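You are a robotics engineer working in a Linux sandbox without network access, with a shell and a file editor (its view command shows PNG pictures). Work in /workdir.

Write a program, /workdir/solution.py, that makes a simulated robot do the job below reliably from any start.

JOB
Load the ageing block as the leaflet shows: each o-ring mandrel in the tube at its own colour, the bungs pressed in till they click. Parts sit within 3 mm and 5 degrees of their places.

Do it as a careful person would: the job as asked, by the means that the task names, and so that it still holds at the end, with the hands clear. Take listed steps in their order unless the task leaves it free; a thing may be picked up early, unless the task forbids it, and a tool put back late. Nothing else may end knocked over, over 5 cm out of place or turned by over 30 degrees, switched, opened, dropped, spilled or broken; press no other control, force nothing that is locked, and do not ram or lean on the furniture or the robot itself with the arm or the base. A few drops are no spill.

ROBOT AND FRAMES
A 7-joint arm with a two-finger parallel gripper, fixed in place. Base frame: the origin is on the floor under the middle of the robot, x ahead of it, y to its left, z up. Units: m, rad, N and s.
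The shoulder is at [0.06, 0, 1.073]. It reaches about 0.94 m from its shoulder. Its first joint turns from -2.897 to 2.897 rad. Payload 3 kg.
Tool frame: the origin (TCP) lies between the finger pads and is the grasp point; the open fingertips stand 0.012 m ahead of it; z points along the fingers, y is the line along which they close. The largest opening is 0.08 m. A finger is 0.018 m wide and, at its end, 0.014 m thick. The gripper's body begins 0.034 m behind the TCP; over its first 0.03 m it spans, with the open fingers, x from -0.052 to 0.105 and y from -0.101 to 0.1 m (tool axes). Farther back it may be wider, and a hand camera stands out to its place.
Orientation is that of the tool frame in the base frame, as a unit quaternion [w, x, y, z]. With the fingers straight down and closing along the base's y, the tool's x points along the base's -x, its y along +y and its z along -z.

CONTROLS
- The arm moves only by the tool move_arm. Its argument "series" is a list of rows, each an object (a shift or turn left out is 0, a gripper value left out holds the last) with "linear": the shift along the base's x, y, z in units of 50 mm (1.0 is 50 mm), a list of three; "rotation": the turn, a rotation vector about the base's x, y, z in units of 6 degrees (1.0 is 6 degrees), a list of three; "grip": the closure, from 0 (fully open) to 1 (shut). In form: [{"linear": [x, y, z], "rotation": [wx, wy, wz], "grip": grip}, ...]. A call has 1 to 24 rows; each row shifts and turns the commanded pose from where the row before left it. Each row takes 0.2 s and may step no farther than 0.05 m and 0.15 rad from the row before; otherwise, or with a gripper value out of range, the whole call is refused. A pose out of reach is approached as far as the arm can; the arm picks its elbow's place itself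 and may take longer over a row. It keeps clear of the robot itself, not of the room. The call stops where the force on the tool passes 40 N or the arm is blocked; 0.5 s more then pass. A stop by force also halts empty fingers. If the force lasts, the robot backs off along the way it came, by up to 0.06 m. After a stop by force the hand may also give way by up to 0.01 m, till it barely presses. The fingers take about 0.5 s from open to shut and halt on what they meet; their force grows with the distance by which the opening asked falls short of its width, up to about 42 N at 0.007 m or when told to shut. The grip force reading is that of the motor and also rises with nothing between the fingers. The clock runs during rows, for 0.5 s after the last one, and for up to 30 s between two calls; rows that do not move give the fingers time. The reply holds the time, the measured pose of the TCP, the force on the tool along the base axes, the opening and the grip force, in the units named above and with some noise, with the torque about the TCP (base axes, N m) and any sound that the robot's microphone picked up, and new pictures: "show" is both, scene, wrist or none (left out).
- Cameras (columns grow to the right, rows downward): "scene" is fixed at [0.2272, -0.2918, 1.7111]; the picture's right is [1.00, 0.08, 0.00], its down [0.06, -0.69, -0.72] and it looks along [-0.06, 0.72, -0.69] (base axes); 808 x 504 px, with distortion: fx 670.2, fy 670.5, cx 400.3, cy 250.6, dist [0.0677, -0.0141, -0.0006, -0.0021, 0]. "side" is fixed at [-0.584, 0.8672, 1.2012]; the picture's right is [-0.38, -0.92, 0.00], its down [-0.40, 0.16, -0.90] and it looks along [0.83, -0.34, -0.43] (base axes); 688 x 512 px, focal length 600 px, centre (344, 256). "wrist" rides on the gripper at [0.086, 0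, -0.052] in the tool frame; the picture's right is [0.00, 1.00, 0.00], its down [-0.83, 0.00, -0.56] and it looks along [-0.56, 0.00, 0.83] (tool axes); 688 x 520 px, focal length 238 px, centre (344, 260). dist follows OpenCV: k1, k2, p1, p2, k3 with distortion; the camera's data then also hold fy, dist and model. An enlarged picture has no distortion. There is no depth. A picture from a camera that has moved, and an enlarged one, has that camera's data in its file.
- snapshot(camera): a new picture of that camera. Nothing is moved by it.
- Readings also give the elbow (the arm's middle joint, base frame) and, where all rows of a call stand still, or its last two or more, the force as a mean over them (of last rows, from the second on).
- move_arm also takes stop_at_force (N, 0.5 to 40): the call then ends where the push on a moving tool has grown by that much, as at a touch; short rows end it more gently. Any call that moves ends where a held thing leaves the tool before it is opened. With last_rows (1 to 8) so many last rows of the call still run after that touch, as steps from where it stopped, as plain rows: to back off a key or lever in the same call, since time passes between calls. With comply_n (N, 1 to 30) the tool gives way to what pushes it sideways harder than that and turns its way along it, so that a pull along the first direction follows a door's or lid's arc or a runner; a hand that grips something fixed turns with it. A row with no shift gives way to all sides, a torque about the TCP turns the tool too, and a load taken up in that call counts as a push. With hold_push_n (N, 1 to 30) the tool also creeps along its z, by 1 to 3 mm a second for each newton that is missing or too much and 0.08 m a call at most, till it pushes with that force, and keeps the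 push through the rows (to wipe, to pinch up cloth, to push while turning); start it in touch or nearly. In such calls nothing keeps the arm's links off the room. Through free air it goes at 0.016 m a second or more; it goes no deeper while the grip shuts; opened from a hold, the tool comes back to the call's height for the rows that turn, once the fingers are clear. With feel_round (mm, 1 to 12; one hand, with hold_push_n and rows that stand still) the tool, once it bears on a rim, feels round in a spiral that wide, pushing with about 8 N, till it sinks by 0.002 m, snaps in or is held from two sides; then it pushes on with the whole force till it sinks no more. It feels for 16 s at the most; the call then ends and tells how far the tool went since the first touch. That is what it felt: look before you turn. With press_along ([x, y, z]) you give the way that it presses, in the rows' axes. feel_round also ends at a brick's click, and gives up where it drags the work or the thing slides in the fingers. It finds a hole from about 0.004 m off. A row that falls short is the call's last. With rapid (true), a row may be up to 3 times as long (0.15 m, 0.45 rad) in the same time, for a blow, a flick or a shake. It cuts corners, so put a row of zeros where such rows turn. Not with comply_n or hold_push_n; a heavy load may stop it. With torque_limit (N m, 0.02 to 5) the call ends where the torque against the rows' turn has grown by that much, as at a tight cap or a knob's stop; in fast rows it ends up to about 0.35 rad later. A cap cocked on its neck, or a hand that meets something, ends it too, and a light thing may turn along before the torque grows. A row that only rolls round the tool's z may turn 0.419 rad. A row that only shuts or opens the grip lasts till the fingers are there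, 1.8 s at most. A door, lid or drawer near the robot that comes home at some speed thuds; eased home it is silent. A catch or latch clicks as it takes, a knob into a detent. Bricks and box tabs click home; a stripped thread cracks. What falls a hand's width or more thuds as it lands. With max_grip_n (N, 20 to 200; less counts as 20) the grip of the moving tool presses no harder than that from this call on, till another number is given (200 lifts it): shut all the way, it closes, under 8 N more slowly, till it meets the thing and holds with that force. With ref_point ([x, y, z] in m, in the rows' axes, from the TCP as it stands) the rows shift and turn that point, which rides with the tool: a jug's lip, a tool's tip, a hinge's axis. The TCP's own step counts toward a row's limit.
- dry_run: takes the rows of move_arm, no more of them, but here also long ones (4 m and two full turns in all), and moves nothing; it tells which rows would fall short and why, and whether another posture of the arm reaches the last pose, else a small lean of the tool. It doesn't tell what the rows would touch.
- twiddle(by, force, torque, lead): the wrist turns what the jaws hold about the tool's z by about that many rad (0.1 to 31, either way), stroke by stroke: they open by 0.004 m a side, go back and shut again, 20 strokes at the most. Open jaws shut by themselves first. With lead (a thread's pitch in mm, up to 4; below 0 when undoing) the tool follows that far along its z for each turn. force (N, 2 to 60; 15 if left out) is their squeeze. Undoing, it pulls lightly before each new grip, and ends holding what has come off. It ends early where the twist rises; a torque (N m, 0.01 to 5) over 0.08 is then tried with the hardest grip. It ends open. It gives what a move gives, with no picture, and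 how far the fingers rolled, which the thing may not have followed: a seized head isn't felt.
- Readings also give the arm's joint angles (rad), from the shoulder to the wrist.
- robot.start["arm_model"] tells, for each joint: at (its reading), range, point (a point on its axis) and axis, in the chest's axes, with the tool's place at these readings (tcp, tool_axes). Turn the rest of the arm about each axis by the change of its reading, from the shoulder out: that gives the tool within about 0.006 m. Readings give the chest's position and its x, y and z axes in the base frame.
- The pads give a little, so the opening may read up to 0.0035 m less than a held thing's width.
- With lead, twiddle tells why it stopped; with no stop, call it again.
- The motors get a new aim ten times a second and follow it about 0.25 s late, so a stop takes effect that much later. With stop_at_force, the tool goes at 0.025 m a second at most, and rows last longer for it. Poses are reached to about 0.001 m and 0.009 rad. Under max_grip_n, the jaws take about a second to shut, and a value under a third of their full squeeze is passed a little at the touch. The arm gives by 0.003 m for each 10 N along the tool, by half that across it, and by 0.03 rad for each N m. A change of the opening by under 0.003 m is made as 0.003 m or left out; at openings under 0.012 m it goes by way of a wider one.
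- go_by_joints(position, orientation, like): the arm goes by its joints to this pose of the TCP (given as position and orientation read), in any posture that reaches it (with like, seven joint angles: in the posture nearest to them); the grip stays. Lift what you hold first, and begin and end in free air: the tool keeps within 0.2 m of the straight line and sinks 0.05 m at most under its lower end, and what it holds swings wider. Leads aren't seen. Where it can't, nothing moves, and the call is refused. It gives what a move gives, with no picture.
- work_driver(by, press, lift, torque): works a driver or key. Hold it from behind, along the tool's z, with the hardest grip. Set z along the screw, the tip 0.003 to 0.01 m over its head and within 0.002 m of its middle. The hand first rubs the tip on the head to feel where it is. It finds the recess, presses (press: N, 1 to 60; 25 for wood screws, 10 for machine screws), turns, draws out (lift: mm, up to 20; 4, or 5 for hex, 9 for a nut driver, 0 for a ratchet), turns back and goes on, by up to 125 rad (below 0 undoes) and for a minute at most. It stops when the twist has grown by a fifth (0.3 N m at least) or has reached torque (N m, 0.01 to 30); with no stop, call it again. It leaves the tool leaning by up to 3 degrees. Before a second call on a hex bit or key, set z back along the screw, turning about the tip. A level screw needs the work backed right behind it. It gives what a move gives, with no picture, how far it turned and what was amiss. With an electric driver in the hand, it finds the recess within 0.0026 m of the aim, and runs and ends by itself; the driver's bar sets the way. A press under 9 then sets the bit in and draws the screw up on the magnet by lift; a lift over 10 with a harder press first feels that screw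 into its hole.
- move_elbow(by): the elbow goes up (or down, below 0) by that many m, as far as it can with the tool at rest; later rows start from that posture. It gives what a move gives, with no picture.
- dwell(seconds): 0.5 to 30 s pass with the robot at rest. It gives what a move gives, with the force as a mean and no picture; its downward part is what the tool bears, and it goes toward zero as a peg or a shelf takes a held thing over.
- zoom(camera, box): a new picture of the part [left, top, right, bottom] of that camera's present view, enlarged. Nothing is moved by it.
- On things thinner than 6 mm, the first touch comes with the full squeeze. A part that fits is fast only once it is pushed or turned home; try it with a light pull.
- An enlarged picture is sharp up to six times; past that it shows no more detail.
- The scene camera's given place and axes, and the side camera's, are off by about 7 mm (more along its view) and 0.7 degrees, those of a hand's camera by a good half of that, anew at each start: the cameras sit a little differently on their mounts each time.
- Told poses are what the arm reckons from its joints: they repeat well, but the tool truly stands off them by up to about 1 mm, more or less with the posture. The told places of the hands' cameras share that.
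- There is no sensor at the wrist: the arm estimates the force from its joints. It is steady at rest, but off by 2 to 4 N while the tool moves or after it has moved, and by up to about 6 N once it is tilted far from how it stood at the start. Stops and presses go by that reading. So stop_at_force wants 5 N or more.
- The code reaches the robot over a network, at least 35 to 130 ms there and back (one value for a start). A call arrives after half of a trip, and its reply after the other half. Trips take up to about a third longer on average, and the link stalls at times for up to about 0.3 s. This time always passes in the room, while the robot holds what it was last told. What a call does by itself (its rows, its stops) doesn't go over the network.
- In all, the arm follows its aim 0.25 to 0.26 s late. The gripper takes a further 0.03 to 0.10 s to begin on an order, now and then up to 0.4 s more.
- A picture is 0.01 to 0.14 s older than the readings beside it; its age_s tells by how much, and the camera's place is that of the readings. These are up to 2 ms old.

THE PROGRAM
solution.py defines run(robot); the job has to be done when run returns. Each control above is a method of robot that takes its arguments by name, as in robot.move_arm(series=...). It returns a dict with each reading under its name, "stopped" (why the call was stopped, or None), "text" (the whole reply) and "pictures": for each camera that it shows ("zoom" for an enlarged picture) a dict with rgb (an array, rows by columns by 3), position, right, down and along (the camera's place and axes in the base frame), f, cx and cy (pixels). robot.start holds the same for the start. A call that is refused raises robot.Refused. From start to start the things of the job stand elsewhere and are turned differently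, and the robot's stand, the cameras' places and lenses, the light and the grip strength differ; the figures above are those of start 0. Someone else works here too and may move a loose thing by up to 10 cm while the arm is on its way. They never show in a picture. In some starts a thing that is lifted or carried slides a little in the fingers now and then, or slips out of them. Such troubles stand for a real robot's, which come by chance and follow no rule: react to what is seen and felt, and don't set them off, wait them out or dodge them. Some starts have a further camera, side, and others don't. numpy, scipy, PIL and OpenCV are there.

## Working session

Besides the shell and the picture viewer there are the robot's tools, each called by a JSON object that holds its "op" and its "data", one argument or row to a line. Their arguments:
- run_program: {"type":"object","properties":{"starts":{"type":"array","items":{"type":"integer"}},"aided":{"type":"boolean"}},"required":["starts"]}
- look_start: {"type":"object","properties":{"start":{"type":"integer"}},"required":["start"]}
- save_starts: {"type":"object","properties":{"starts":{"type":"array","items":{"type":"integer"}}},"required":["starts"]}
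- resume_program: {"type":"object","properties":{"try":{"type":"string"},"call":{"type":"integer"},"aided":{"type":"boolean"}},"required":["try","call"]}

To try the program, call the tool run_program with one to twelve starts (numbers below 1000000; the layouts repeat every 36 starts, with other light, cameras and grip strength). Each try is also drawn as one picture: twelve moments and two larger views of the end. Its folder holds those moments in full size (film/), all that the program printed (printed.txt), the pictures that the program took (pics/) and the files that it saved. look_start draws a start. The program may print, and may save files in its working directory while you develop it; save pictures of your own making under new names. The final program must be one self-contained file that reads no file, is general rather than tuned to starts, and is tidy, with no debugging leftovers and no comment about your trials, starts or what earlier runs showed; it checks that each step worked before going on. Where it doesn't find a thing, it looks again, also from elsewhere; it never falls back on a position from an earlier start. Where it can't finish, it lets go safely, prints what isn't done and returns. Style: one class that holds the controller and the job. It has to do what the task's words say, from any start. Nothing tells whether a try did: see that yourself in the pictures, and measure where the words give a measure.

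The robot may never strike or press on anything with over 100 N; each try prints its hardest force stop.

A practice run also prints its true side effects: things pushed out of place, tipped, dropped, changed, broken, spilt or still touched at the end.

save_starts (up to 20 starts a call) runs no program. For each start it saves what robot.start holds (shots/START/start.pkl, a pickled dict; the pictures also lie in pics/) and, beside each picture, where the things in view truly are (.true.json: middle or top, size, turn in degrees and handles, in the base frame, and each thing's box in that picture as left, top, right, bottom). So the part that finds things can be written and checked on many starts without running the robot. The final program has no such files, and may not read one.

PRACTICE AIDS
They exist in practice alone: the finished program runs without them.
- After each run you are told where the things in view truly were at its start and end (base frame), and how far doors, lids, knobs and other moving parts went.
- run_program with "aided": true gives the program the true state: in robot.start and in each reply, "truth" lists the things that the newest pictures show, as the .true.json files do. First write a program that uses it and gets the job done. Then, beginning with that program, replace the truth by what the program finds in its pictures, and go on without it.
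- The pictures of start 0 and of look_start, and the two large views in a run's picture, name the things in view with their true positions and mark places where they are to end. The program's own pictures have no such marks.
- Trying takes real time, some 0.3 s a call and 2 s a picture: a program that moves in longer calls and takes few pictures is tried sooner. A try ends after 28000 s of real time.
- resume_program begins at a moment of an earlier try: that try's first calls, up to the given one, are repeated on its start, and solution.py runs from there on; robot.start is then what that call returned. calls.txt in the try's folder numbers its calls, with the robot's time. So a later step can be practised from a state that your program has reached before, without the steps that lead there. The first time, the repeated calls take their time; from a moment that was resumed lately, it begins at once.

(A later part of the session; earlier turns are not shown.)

{"op": "run_program", "data": {
  "starts": [245,246,247,248,249,250,251,252,253,254]
}}

```text
start 245: the program ran to its end; ended at 564 s after 409 calls; force stops 0; side effects: none; picture: runs/075_start245/film.png
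truly, at the start (base frame, m): ageing block middle [0.417, 0.608, 0.757], turned -38.0 degrees; ageing tube middle [0.049, 0.696, 0.776], turned 53.0 degrees; ageing tube middle [0.238, 0.64, 0.772], turned 92.0 degrees; ageing tube middle [0.212, 0.824, 0.772], turned 40.0 degrees; ageing tube middle [0.253, 0.755, 0.772], turned -156.0 degrees; o-ring mandrel middle [0.3, 0.37, 0.762], turned -50.0 degrees; o-ring mandrel middle [0.381, 0.353, 0.762], turned -23.0 degrees; o-ring mandrel middle [0.504, 0.378, 0.762], turned -134.0 degrees; o-ring mandrel middle [0.467, 0.422, 0.762], turned 65.0 degrees; vent pipe middle [0.353, 0.484, 0.766], turned 19.0 degrees; vent pipe middle [0.368, 0.44, 0.766], turned 19.0 degrees; vent pipe middle [0.396, 0.499, 0.766], turned 19.0 degrees; vent pipe middle [0.411, 0.455, 0.766], turned 19.0 degrees; bored bung middle [0.167, 0.532, 0.742], turned -127.0 degrees; bored bung middle [0.266, 0.569, 0.742], turned 80.0 degrees; bored bung middle [0.243, 0.495, 0.742], turned -11.0 degrees
truly, at the end (base frame, m): ageing block middle [0.417, 0.608, 0.757], turned -38.0 degrees; ageing tube middle [0.355, 0.667, 0.787], turned 109.0 degrees; ageing tube middle [0.4, 0.633, 0.787], turned 72.0 degrees; ageing tube middle [0.49, 0.562, 0.787], turned -151.0 degrees; ageing tube middle [0.445, 0.597, 0.787], turned -138.0 degrees; o-ring mandrel middle [0.355, 0.666, 0.781], turned 36.0 degrees; o-ring mandrel middle [0.4, 0.632, 0.781], turned 36.0 degrees; o-ring mandrel middle [0.445, 0.598, 0.781], turned -143.0 degrees; o-ring mandrel middle [0.489, 0.563, 0.781], turned 16.0 degrees; vent pipe middle [0.355, 0.666, 0.856], turned 15.0 degrees; vent pipe middle [0.491, 0.562, 0.856], turned 19.0 degrees; vent pipe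 middle [0.4, 0.633, 0.856], turned 15.0 degrees; vent pipe middle [0.445, 0.597, 0.856], turned 28.0 degrees; bored bung middle [0.4, 0.633, 0.83], turned -108.0 degrees; bored bung middle [0.355, 0.667, 0.83], turned -161.0 degrees; bored bung middle [0.49, 0.562, 0.83], turned 119.0 degrees

start 246: the program ran to its end; ended at 554 s after 401 calls; force stops 0; side effects: none; picture: runs/075_start246/film.png
truly, at the start (base frame, m): ageing block middle [0.386, 0.652, 0.757], turned -26.0 degrees; ageing tube middle [0.126, 0.638, 0.772], turned -175.0 degrees; ageing tube middle [0.163, 0.683, 0.776], turned 45.0 degrees; ageing tube middle [0.234, 0.804, 0.772], turned -176.0 degrees; ageing tube middle [0.208, 0.728, 0.776], turned 45.0 degrees; o-ring mandrel middle [0.608, 0.451, 0.762], turned 20.0 degrees; o-ring mandrel middle [0.468, 0.381, 0.762], turned 153.0 degrees; o-ring mandrel middle [0.559, 0.42, 0.762], turned 7.0 degrees; o-ring mandrel middle [0.537, 0.315, 0.762], turned 137.0 degrees; vent pipe middle [0.462, 0.47, 0.766], turned 48.0 degrees; vent pipe middle [0.496, 0.439, 0.766], turned 48.0 degrees; vent pipe middle [0.493, 0.504, 0.766], turned 48.0 degrees; vent pipe middle [0.527, 0.473, 0.766], turned 48.0 degrees; bored bung middle [0.242, 0.616, 0.742], turned 178.0 degrees; bored bung middle [0.333, 0.539, 0.742], turned 127.0 degrees; bored bung middle [0.401, 0.457, 0.742], turned -55.0 degrees
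truly, at the end (base frame, m): ageing block middle [0.386, 0.652, 0.757], turned -26.0 degrees; ageing tube middle [0.416, 0.647, 0.787], turned 175.0 degrees; ageing tube middle [0.314, 0.698, 0.787], turned 73.0 degrees; ageing tube middle [0.467, 0.621, 0.787], turned -142.0 degrees; ageing tube middle [0.365, 0.673, 0.787], turned 83.0 degrees; o-ring mandrel middle [0.313, 0.697, 0.781], turned 96.0 degrees; o-ring mandrel middle [0.364, 0.673, 0.781], turned -62.0 degrees; o-ring mandrel middle [0.416, 0.647, 0.781], turned 92.0 degrees; o-ring mandrel middle [0.468, 0.622, 0.781], turned -96.0 degrees; vent pipe middle [0.365, 0.673, 0.856], turned 68.0 degrees; vent pipe middle [0.313, 0.697, 0.856], turned 115.0 degrees; vent pipe middle [0.467, 0.622, 0.856], turned 62.0 degrees; vent pipe middle [0.416, 0.646, 0.856], turned 101.0 degrees; bored bung middle [0.467, 0.621, 0.83], turned -142.0 degrees; bored bung middle [0.314, 0.698, 0.83], turned -107.0 degrees; bored bung middle [0.365, 0.673, 0.83], turned -7.0 degrees

start 247: the program ran to its end; ended at 763 s after 503 calls; force stops 0; side effects: none; picture: runs/075_start247/film.png
truly, at the start (base frame, m): ageing block middle [0.571, 0.291, 0.757], turned 126.0 degrees; ageing tube middle [0.38, 0.498, 0.772], turned 58.0 degrees; ageing tube middle [0.358, 0.413, 0.772], turned -14.0 degrees; ageing tube middle [0.526, 0.573, 0.776], turned 30.0 degrees; ageing tube middle [0.558, 0.517, 0.776], turned 30.0 degrees; o-ring mandrel middle [0.562, 0.073, 0.762], turned -142.0 degrees; o-ring mandrel middle [0.458, -0.014, 0.762], turned 10.0 degrees; o-ring mandrel middle [0.468, 0.032, 0.762], turned -101.0 degrees; o-ring mandrel middle [0.399, -0.05, 0.762], turned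 101.0 degrees; vent pipe middle [0.462, 0.143, 0.766], turned -1.0 degrees; vent pipe middle [0.461, 0.097, 0.766], turned -1.0 degrees; vent pipe middle [0.508, 0.141, 0.766], turned -1.0 degrees; vent pipe middle [0.507, 0.095, 0.766], turned -1.0 degrees; bored bung middle [0.415, 0.384, 0.742], turned -16.0 degrees; bored bung middle [0.389, 0.289, 0.742], turned -146.0 degrees; bored bung middle [0.4, 0.189, 0.742], turned -179.0 degrees
truly, at the end (base frame, m): ageing block middle [0.571, 0.291, 0.757], turned 126.0 degrees; ageing tube middle [0.614, 0.216, 0.787], turned 52.0 degrees; ageing tube middle [0.58, 0.262, 0.787], turned -21.0 degrees; ageing tube middle [0.547, 0.308, 0.787], turned 119.0 degrees; ageing tube middle [0.513, 0.354, 0.787], turned 154.0 degrees; o-ring mandrel middle [0.613, 0.217, 0.781], turned -115.0 degrees; o-ring mandrel middle [0.579, 0.263, 0.781], turned 63.0 degrees; o-ring mandrel middle [0.547, 0.308, 0.781], turned 6.0 degrees; o-ring mandrel middle [0.513, 0.353, 0.781], turned -106.0 degrees; vent pipe middle [0.614, 0.216, 0.856], turned -15.0 degrees; vent pipe middle [0.58, 0.262, 0.856], turned 15.0 degrees; vent pipe middle [0.546, 0.308, 0.856], turned -9.0 degrees; vent pipe middle [0.513, 0.354, 0.856], turned 25.0 degrees; bored bung middle [0.547, 0.308, 0.83], turned 119.0 degrees; bored bung middle [0.58, 0.262, 0.83], turned -111.0 degrees; bored bung middle [0.513, 0.354, 0.83], turned -26.0 degrees
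Setback: the tube slipped out of the fingers.
Setback: the mandrel isn't seen in its place.
Setback: the pipe slipped out of the fingers.
Setback: the pipe slipped out of the fingers.

start 248: the program ran to its end; ended at 580 s after 417 calls; force stops 0; side effects: none; picture: runs/075_start248/film.png
truly, at the start (base frame, m): ageing block middle [0.33, 0.596, 0.757], turned 166.0 degrees; ageing tube middle [0.0, 0.66, 0.772], turned -88.0 degrees; ageing tube middle [0.103, 0.556, 0.772], turned 101.0 degrees; ageing tube middle [0.089, 0.774, 0.776], turned 41.0 degrees; ageing tube middle [0.131, 0.726, 0.776], turned 41.0 degrees; o-ring mandrel middle [0.517, 0.337, 0.762], turned 141.0 degrees; o-ring mandrel middle [0.419, 0.29, 0.762], turned 129.0 degrees; o-ring mandrel middle [0.359, 0.247, 0.762], turned 172.0 degrees; o-ring mandrel middle [0.517, 0.266, 0.762], turned -164.0 degrees; vent pipe middle [0.396, 0.44, 0.766], turned 22.0 degrees; vent pipe middle [0.413, 0.397, 0.766], turned 22.0 degrees; vent pipe middle [0.438, 0.457, 0.766], turned 22.0 degrees; vent pipe middle [0.455, 0.414, 0.766], turned 22.0 degrees; bored bung middle [0.178, 0.563, 0.742], turned -46.0 degrees; bored bung middle [0.145, 0.493, 0.742], turned -157.0 degrees; bored bung middle [0.199, 0.411, 0.742], turned -110.0 degrees
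truly, at the end (base frame, m): ageing block middle [0.33, 0.596, 0.757], turned 166.0 degrees; ageing tube middle [0.3, 0.594, 0.787], turned -88.0 degrees; ageing tube middle [0.412, 0.567, 0.787], turned -46.0 degrees; ageing tube middle [0.245, 0.608, 0.787], turned 93.0 degrees; ageing tube middle [0.356, 0.58, 0.787], turned 112.0 degrees; o-ring mandrel middle [0.412, 0.568, 0.781], turned 66.0 degrees; o-ring mandrel middle [0.357, 0.581, 0.781], turned -65.0 degrees; o-ring mandrel middle [0.301, 0.593, 0.781], turned -84.0 degrees; o-ring mandrel middle [0.245, 0.609, 0.781], turned -24.0 degrees; vent pipe middle [0.412, 0.567, 0.856], turned 20.0 degrees; vent pipe middle [0.357, 0.581, 0.856], turned 43.0 degrees; vent pipe middle [0.245, 0.608, 0.856], turned 55.0 degrees; vent pipe middle [0.301, 0.594, 0.856], turned 30.0 degrees; bored bung middle [0.245, 0.608, 0.83], turned 93.0 degrees; bored bung middle [0.412, 0.567, 0.83], turned 44.0 degrees; bored bung middle [0.356, 0.58, 0.83], turned 22.0 degrees

start 249: the program ran to its end; ended at 707 s after 504 calls; force stops 0; side effects: none; picture: runs/075_start249/film.png
truly, at the start (base frame, m): ageing block middle [0.349, 0.581, 0.757], turned -47.0 degrees; ageing tube middle [0.009, 0.649, 0.776], turned 50.0 degrees; ageing tube middle [0.163, 0.623, 0.772], turned -57.0 degrees; ageing tube middle [0.044, 0.81, 0.772], turned -168.0 degrees; ageing tube middle [0.199, 0.499, 0.772], turned 78.0 degrees; o-ring mandrel middle [0.484, 0.477, 0.762], turned -78.0 degrees; o-ring mandrel middle [0.465, 0.362, 0.762], turned -17.0 degrees; o-ring mandrel middle [0.543, 0.368, 0.762], turned -69.0 degrees; o-ring mandrel middle [0.45, 0.282, 0.762], turned 52.0 degrees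; vent pipe middle [0.366, 0.398, 0.766], turned 44.0 degrees; vent pipe middle [0.398, 0.365, 0.766], turned 44.0 degrees; vent pipe middle [0.399, 0.43, 0.766], turned 44.0 degrees; vent pipe middle [0.431, 0.398, 0.766], turned 44.0 degrees; bored bung middle [0.221, 0.569, 0.742], turned 77.0 degrees; bored bung middle [0.237, 0.433, 0.742], turned -88.0 degrees; bored bung middle [0.127, 0.455, 0.742], turned -21.0 degrees
truly, at the end (base frame, m): ageing block middle [0.349, 0.581, 0.757], turned -47.0 degrees; ageing tube middle [0.374, 0.566, 0.787], turned 121.0 degrees; ageing tube middle [0.298, 0.65, 0.787], turned -11.0 degrees; ageing tube middle [0.413, 0.524, 0.787], turned -92.0 degrees; ageing tube middle [0.336, 0.609, 0.787], turned -162.0 degrees; o-ring mandrel middle [0.299, 0.65, 0.781], turned 29.0 degrees; o-ring mandrel middle [0.337, 0.608, 0.781], turned 171.0 degrees; o-ring mandrel middle [0.375, 0.566, 0.781], turned -1.0 degrees; o-ring mandrel middle [0.413, 0.525, 0.781], turned -156.0 degrees; vent pipe middle [0.298, 0.651, 0.856], turned 21.0 degrees; vent pipe middle [0.336, 0.609, 0.856], turned 49.0 degrees; vent pipe middle [0.374, 0.566, 0.856], turned 13.0 degrees; vent pipe middle [0.413, 0.525, 0.856], turned 44.0 degrees; bored bung middle [0.374, 0.566, 0.83], turned -149.0 degrees; bored bung middle [0.336, 0.609, 0.83], turned 18.0 degrees; bored bung middle [0.298, 0.65, 0.83], turned -11.0 degrees
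Setback: the mandrel slipped out of the fingers.
Setback: the mandrel slipped out of the fingers.

start 250: the program ran to its end; ended at 593 s after 427 calls; force stops 0; side effects: none; picture: runs/075_start250/film.png
truly, at the start (base frame, m): ageing block middle [0.771, 0.306, 0.757], turned -75.0 degrees; ageing tube middle [0.516, 0.546, 0.772], turned 127.0 degrees; ageing tube middle [0.598, 0.518, 0.776], turned 0.0 degrees; ageing tube middle [0.584, 0.661, 0.772], turned -34.0 degrees; ageing tube middle [0.782, 0.49, 0.772], turned -140.0 degrees; o-ring mandrel middle [0.563, 0.181, 0.762], turned 37.0 degrees; o-ring mandrel middle [0.534, 0.034, 0.762], turned 158.0 degrees; o-ring mandrel middle [0.715, -0.022, 0.762], turned 83.0 degrees; o-ring mandrel middle [0.672, 0.067, 0.762], turned 78.0 degrees; vent pipe middle [0.724, 0.128, 0.766], turned -6.0 degrees; vent pipe middle [0.72, 0.083, 0.766], turned -6.0 degrees; vent pipe middle [0.77, 0.124, 0.766], turned -6.0 degrees; vent pipe middle [0.765, 0.078, 0.766], turned -6.0 degrees; bored bung middle [0.564, 0.346, 0.742], turned -171.0 degrees; bored bung middle [0.623, 0.382, 0.742], turned 109.0 degrees; bored bung middle [0.569, 0.249, 0.742], turned -6.0 degrees
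truly, at the end (base frame, m): ageing block middle [0.771, 0.306, 0.757], turned -75.0 degrees; ageing tube middle [0.757, 0.391, 0.787], turned 8.0 degrees; ageing tube middle [0.772, 0.336, 0.787], turned -56.0 degrees; ageing tube middle [0.786, 0.281, 0.787], turned -29.0 degrees; ageing tube middle [0.802, 0.225, 0.787], turned 131.0 degrees; o-ring mandrel middle [0.757, 0.392, 0.781], turned -55.0 degrees; o-ring mandrel middle [0.772, 0.335, 0.781], turned 57.0 degrees; o-ring mandrel middle [0.786, 0.281, 0.781], turned 111.0 degrees; o-ring mandrel middle [0.802, 0.226, 0.781], turned 98.0 degrees; vent pipe middle [0.772, 0.336, 0.856], turned 5.0 degrees; vent pipe middle [0.757, 0.39, 0.856], turned -9.0 degrees; vent pipe middle [0.786, 0.281, 0.856], turned -25.0 degrees; vent pipe middle [0.801, 0.225, 0.856], turned 5.0 degrees; bored bung middle [0.802, 0.225, 0.83], turned 131.0 degrees; bored bung middle [0.786, 0.281, 0.83], turned 61.0 degrees; bored bung middle [0.772, 0.336, 0.83], turned -56.0 degrees
Setback: a tube holder isn't where it was.

start 251: the program ran to its end; ended at 726 s after 482 calls; force stops 0; side effects: none; picture: runs/075_start251/film.png
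truly, at the start (base frame, m): ageing block middle [0.255, 0.686, 0.757], turned -58.0 degrees; ageing tube middle [-0.045, 0.652, 0.772], turned -30.0 degrees; ageing tube middle [0.1, 0.58, 0.772], turned 97.0 degrees; ageing tube middle [0.13, 0.814, 0.772], turned -86.0 degrees; ageing tube middle [0.067, 0.728, 0.776], turned 45.0 degrees; o-ring mandrel middle [0.373, 0.572, 0.762], turned 98.0 degrees; o-ring mandrel middle [0.246, 0.534, 0.762], turned -89.0 degrees; o-ring mandrel middle [0.449, 0.564, 0.762], turned -13.0 degrees; o-ring mandrel middle [0.376, 0.322, 0.762], turned -114.0 degrees; vent pipe middle [0.282, 0.456, 0.766], turned 45.0 degrees; vent pipe middle [0.315, 0.423, 0.766], turned 45.0 degrees; vent pipe middle [0.315, 0.489, 0.766], turned 45.0 degrees; vent pipe middle [0.347, 0.456, 0.766], turned 45.0 degrees; bored bung middle [0.036, 0.555, 0.742], turned -98.0 degrees; bored bung middle [0.198, 0.584, 0.742], turned 174.0 degrees; bored bung middle [0.128, 0.469, 0.742], turned -14.0 degrees
truly, at the end (base frame, m): ageing block middle [0.255, 0.686, 0.757], turned -58.0 degrees; ageing tube middle [0.248, 0.714, 0.787], turned -24.0 degrees; ageing tube middle [0.278, 0.666, 0.787], turned 98.0 degrees; ageing tube middle [0.308, 0.618, 0.787], turned -47.0 degrees; ageing tube middle [0.218, 0.763, 0.787], turned 144.0 degrees; o-ring mandrel middle [0.219, 0.763, 0.781], turned -163.0 degrees; o-ring mandrel middle [0.249, 0.714, 0.781], turned -93.0 degrees; o-ring mandrel middle [0.278, 0.667, 0.781], turned -79.0 degrees; o-ring mandrel middle [0.307, 0.617, 0.781], turned -57.0 degrees; vent pipe middle [0.218, 0.763, 0.856], turned 5.0 degrees; vent pipe middle [0.249, 0.715, 0.856], turned 35.0 degrees; vent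 pipe middle [0.278, 0.667, 0.856], turned -52.0 degrees; vent pipe middle [0.307, 0.618, 0.856], turned 65.0 degrees; bored bung middle [0.248, 0.714, 0.83], turned -24.0 degrees; bored bung middle [0.308, 0.618, 0.83], turned -47.0 degrees; bored bung middle [0.218, 0.763, 0.83], turned 144.0 degrees
Setback: the pipe slipped out of the fingers.
Setback: the pipe slipped out of the fingers.

start 252: the program ran to its end; ended at 1094 s after 738 calls; force stops 0; side effects: none; picture: runs/075_start252/film.png
truly, at the start (base frame, m): ageing block middle [0.205, 0.624, 0.757], turned -33.0 degrees; ageing tube middle [-0.149, 0.755, 0.772], turned 0.0 degrees; ageing tube middle [0.018, 0.573, 0.772], turned -115.0 degrees; ageing tube middle [0.026, 0.82, 0.776], turned 64.0 degrees; ageing tube middle [0.084, 0.793, 0.776], turned 64.0 degrees; o-ring mandrel middle [0.413, 0.41, 0.762], turned 16.0 degrees; o-ring mandrel middle [0.257, 0.331, 0.762], turned 50.0 degrees; o-ring mandrel middle [0.385, 0.358, 0.762], turned -17.0 degrees; o-ring mandrel middle [0.336, 0.336, 0.762], turned 86.0 degrees; vent pipe middle [0.274, 0.464, 0.766], turned 49.0 degrees; vent pipe middle [0.309, 0.434, 0.766], turned 49.0 degrees; vent pipe middle [0.304, 0.499, 0.766], turned 49.0 degrees; vent pipe middle [0.339, 0.469, 0.766], turned 49.0 degrees; bored bung middle [0.087, 0.56, 0.742], turned 27.0 degrees; bored bung middle [0.141, 0.424, 0.742], turned 150.0 degrees; bored bung middle [0.062, 0.617, 0.742], turned -122.0 degrees
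truly, at the end (base frame, m): ageing block middle [0.205, 0.624, 0.757], turned -33.0 degrees; ageing tube middle [0.187, 0.647, 0.787], turned 72.0 degrees; ageing tube middle [0.138, 0.679, 0.787], turned -18.0 degrees; ageing tube middle [0.382, 0.527, 0.744], turned -115.0 degrees; ageing tube middle [0.234, 0.616, 0.787], turned -155.0 degrees; o-ring mandrel middle [0.138, 0.678, 0.781], turned 166.0 degrees; o-ring mandrel middle [0.186, 0.648, 0.781], turned 140.0 degrees; o-ring mandrel middle [0.233, 0.616, 0.781], turned -174.0 degrees; o-ring mandrel middle [0.437, 0.497, 0.741], turned -124.0 degrees; vent pipe middle [0.139, 0.678, 0.856], turned 25.0 degrees; vent pipe middle [0.187, 0.647, 0.856], turned 55.0 degrees; vent pipe middle [0.234, 0.615, 0.856], turned 28.0 degrees; vent pipe middle [0.338, 0.468, 0.766], turned 50.0 degrees; bored bung middle [0.234, 0.616, 0.83], turned -155.0 degrees; bored bung middle [0.138, 0.679, 0.83], turned -18.0 degrees; bored bung middle [0.061, 0.619, 0.742], turned 103.0 degrees
Setback: the bung tipped in the tube's mouth.
Setback: the green station isn't where it was.
Setback: the green station isn't where it was.
Setback: the green station isn't where it was.
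Setback: the green station isn't where it was.
Setback: the green station isn't where it was.
Setback: the green station isn't where it was.
Not done: the green station, from its bung on.

start 253: the program ran to its end; ended at 650 s after 449 calls; force stops 0; side effects: none; picture: runs/075_start253/film.png
truly, at the start (base frame, m): ageing block middle [0.256, 0.603, 0.757], turned -40.0 degrees; ageing tube middle [-0.061, 0.652, 0.772], turned 7.0 degrees; ageing tube middle [0.047, 0.6, 0.772], turned 59.0 degrees; ageing tube middle [0.002, 0.779, 0.776], turned 61.0 degrees; ageing tube middle [0.094, 0.776, 0.772], turned 129.0 degrees; o-ring mandrel middle [0.41, 0.512, 0.762], turned 118.0 degrees; o-ring mandrel middle [0.179, 0.432, 0.762], turned -51.0 degrees; o-ring mandrel middle [0.451, 0.439, 0.762], turned -21.0 degrees; o-ring mandrel middle [0.292, 0.323, 0.762], turned 9.0 degrees; vent pipe middle [0.269, 0.415, 0.766], turned 44.0 degrees; vent pipe middle [0.301, 0.381, 0.766], turned 44.0 degrees; vent pipe middle [0.302, 0.446, 0.766], turned 44.0 degrees; vent pipe middle [0.334, 0.413, 0.766], turned 44.0 degrees; bored bung middle [0.174, 0.516, 0.742], turned 101.0 degrees; bored bung middle [0.128, 0.462, 0.742], turned 102.0 degrees; bored bung middle [0.242, 0.463, 0.742], turned -164.0 degrees
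truly, at the end (base frame, m): ageing block middle [0.256, 0.603, 0.757], turned -40.0 degrees; ageing tube middle [0.196, 0.664, 0.787], turned 18.0 degrees; ageing tube middle [0.239, 0.628, 0.787], turned -63.0 degrees; ageing tube middle [0.327, 0.556, 0.787], turned 118.0 degrees; ageing tube middle [0.283, 0.592, 0.787], turned -141.0 degrees; o-ring mandrel middle [0.196, 0.664, 0.781], turned -160.0 degrees; o-ring mandrel middle [0.238, 0.628, 0.781], turned 161.0 degrees; o-ring mandrel middle [0.282, 0.592, 0.781], turned 72.0 degrees; o-ring mandrel middle [0.327, 0.556, 0.781], turned 83.0 degrees; vent pipe middle [0.283, 0.592, 0.856], turned 21.0 degrees; vent pipe middle [0.327, 0.556, 0.856], turned 45.0 degrees; vent pipe middle [0.195, 0.665, 0.856], turned 25.0 degrees; vent pipe middle [0.239, 0.628, 0.856], turned 46.0 degrees; bored bung middle [0.239, 0.628, 0.83], turned -63.0 degrees; bored bung middle [0.196, 0.664, 0.83], turned -162.0 degrees; bored bung middle [0.327, 0.556, 0.83], turned 28.0 degrees
Setback: the bung tipped in the tube's mouth.

start 254: the program ran to its end; ended at 3459 s after 1226 calls; force stops 0; side effects: none; picture: runs/075_start254/film.png
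truly, at the start (base frame, m): ageing block middle [0.452, 0.632, 0.757], turned -48.0 degrees; ageing tube middle [0.22, 0.646, 0.772], turned -65.0 degrees; ageing tube middle [0.182, 0.717, 0.772], turned -175.0 degrees; ageing tube middle [0.137, 0.667, 0.772], turned 31.0 degrees; ageing tube middle [0.309, 0.807, 0.776], turned 34.0 degrees; o-ring mandrel middle [0.593, 0.532, 0.762], turned 133.0 degrees; o-ring mandrel middle [0.419, 0.342, 0.762], turned -15.0 degrees; o-ring mandrel middle [0.548, 0.396, 0.762], turned 102.0 degrees; o-ring mandrel middle [0.47, 0.416, 0.762], turned 92.0 degrees; vent pipe middle [0.385, 0.489, 0.766], turned 24.0 degrees; vent pipe middle [0.404, 0.447, 0.766], turned 24.0 degrees; vent pipe middle [0.427, 0.507, 0.766], turned 24.0 degrees; vent pipe middle [0.446, 0.465, 0.766], turned 24.0 degrees; bored bung middle [0.363, 0.568, 0.742], turned -100.0 degrees; bored bung middle [0.322, 0.645, 0.742], turned 21.0 degrees; bored bung middle [0.335, 0.512, 0.742], turned -38.0 degrees
truly, at the end (base frame, m): ageing block middle [0.452, 0.632, 0.757], turned -48.0 degrees; ageing tube middle [0.478, 0.617, 0.787], turned -73.0 degrees; ageing tube middle [0.402, 0.701, 0.787], turned 177.0 degrees; ageing tube middle [0.44, 0.659, 0.787], turned 53.0 degrees; ageing tube middle [0.516, 0.574, 0.787], turned 87.0 degrees; o-ring mandrel middle [0.401, 0.702, 0.781], turned -169.0 degrees; o-ring mandrel middle [0.44, 0.658, 0.781], turned -81.0 degrees; o-ring mandrel middle [0.478, 0.617, 0.781], turned -174.0 degrees; o-ring mandrel middle [0.515, 0.574, 0.781], turned -13.0 degrees; vent pipe middle [0.402, 0.701, 0.856], turned 5.0 degrees; vent pipe middle [0.554, 0.612, 0.737], turned -130.0 degrees; vent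 pipe middle [0.44, 0.659, 0.856], turned 13.0 degrees; vent pipe middle [0.478, 0.618, 0.856], turned 26.0 degrees; bored bung middle [0.516, 0.574, 0.83], turned -3.0 degrees; bored bung middle [0.44, 0.659, 0.83], turned 143.0 degrees; bored bung middle [0.478, 0.617, 0.83], turned 107.0 degrees
Setback: the mandrel slipped out of the fingers.
Setback: the pipe isn't where it was.
Setback: no pipe is to be seen.
Setback: no pipe is to be seen.
Setback: no pipe can be reached.
Setback: the pipe isn't where it was.
Setback: no pipe is to be seen.
Setback: no pipe is to be seen.
Setback: no pipe is to be seen.
Not done: the green station, from its pipe on.
```

```bash
cd /workdir && cmp solution.py final_v4.py; ls runs/075_start252 runs/075_start252/pics | head -8; ls runs/075_start252/pics | wc -l; head -3 runs/075_start252/calls.txt | cut -c1-250; grep -n -E "hold_push|comply" runs/075_start252/calls.txt | cut -c1-200 | tail -14
```

```text
runs/075_start252:
calls.txt
film
film.png
pics
printed.txt
solution.py

482
1 5.2 s move_arm
2 6.1 s move_elbow
3 6.2 s snapshot
```

View /workdir/runs/075_start252/film.png

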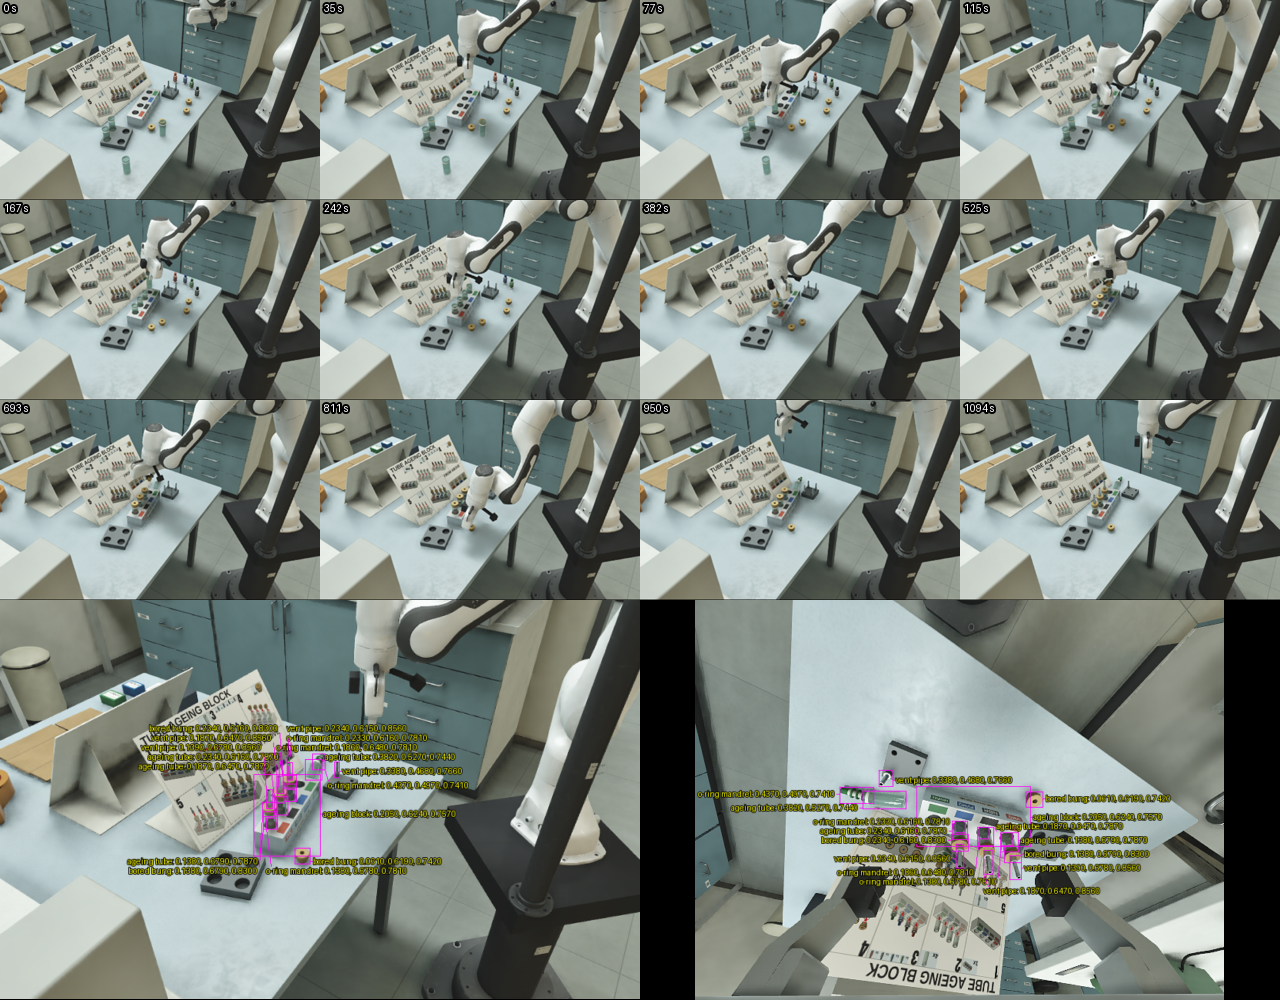

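```bash
cd /workdir && ls && wc -l src/* && cat mk.sh && ls tries 2>/dev/null | tail -5
```

```text
dev
final_v1.py
final_v2.py
final_v3.py
final_v4.py
lay.py
mk.sh
pics
runs
shots
solution.py
src
src_old1
src_old2
src_old3
src_old4
src_old5
src_old6
src_old7
start0
   101 src/10_head.py
    51 src/15_parts.py
    60 src/20_geom.py
    93 src/30_view.py
    60 src/35_hand.py
   224 src/40_edges.py
   217 src/45_partfit.py
   227 src/50_spot.py
   140 src/55_plan.py
   807 src/60_ctrl.py
     2 src/90_run.py
  1982 total
#!/bin/bash
cd /workdir
python3 - "$@" <<'P'
import glob, sys
final = sys.argv[1:] == ['final']
files = [f for f in sorted(glob.glob('src/*.py')) if final or '90_run' not in f] + ([] if final else ['dev/wrap.py'] + sys.argv[1:])
texts = [open(f).read().strip('\n') for f in files]
open('solution.py', 'w').write('\n\n\n'.join(texts) + '\n')
P
python3 -m pyflakes solution.py 2>/dev/null; python3 -c "import ast;ast.parse(open('solution.py').read())"; wc -l solution.py
```

```bash
cd /workdir && cat src/90_run.py
```

```text
def run(robot):
    BlockLoader(robot).do_job()
```

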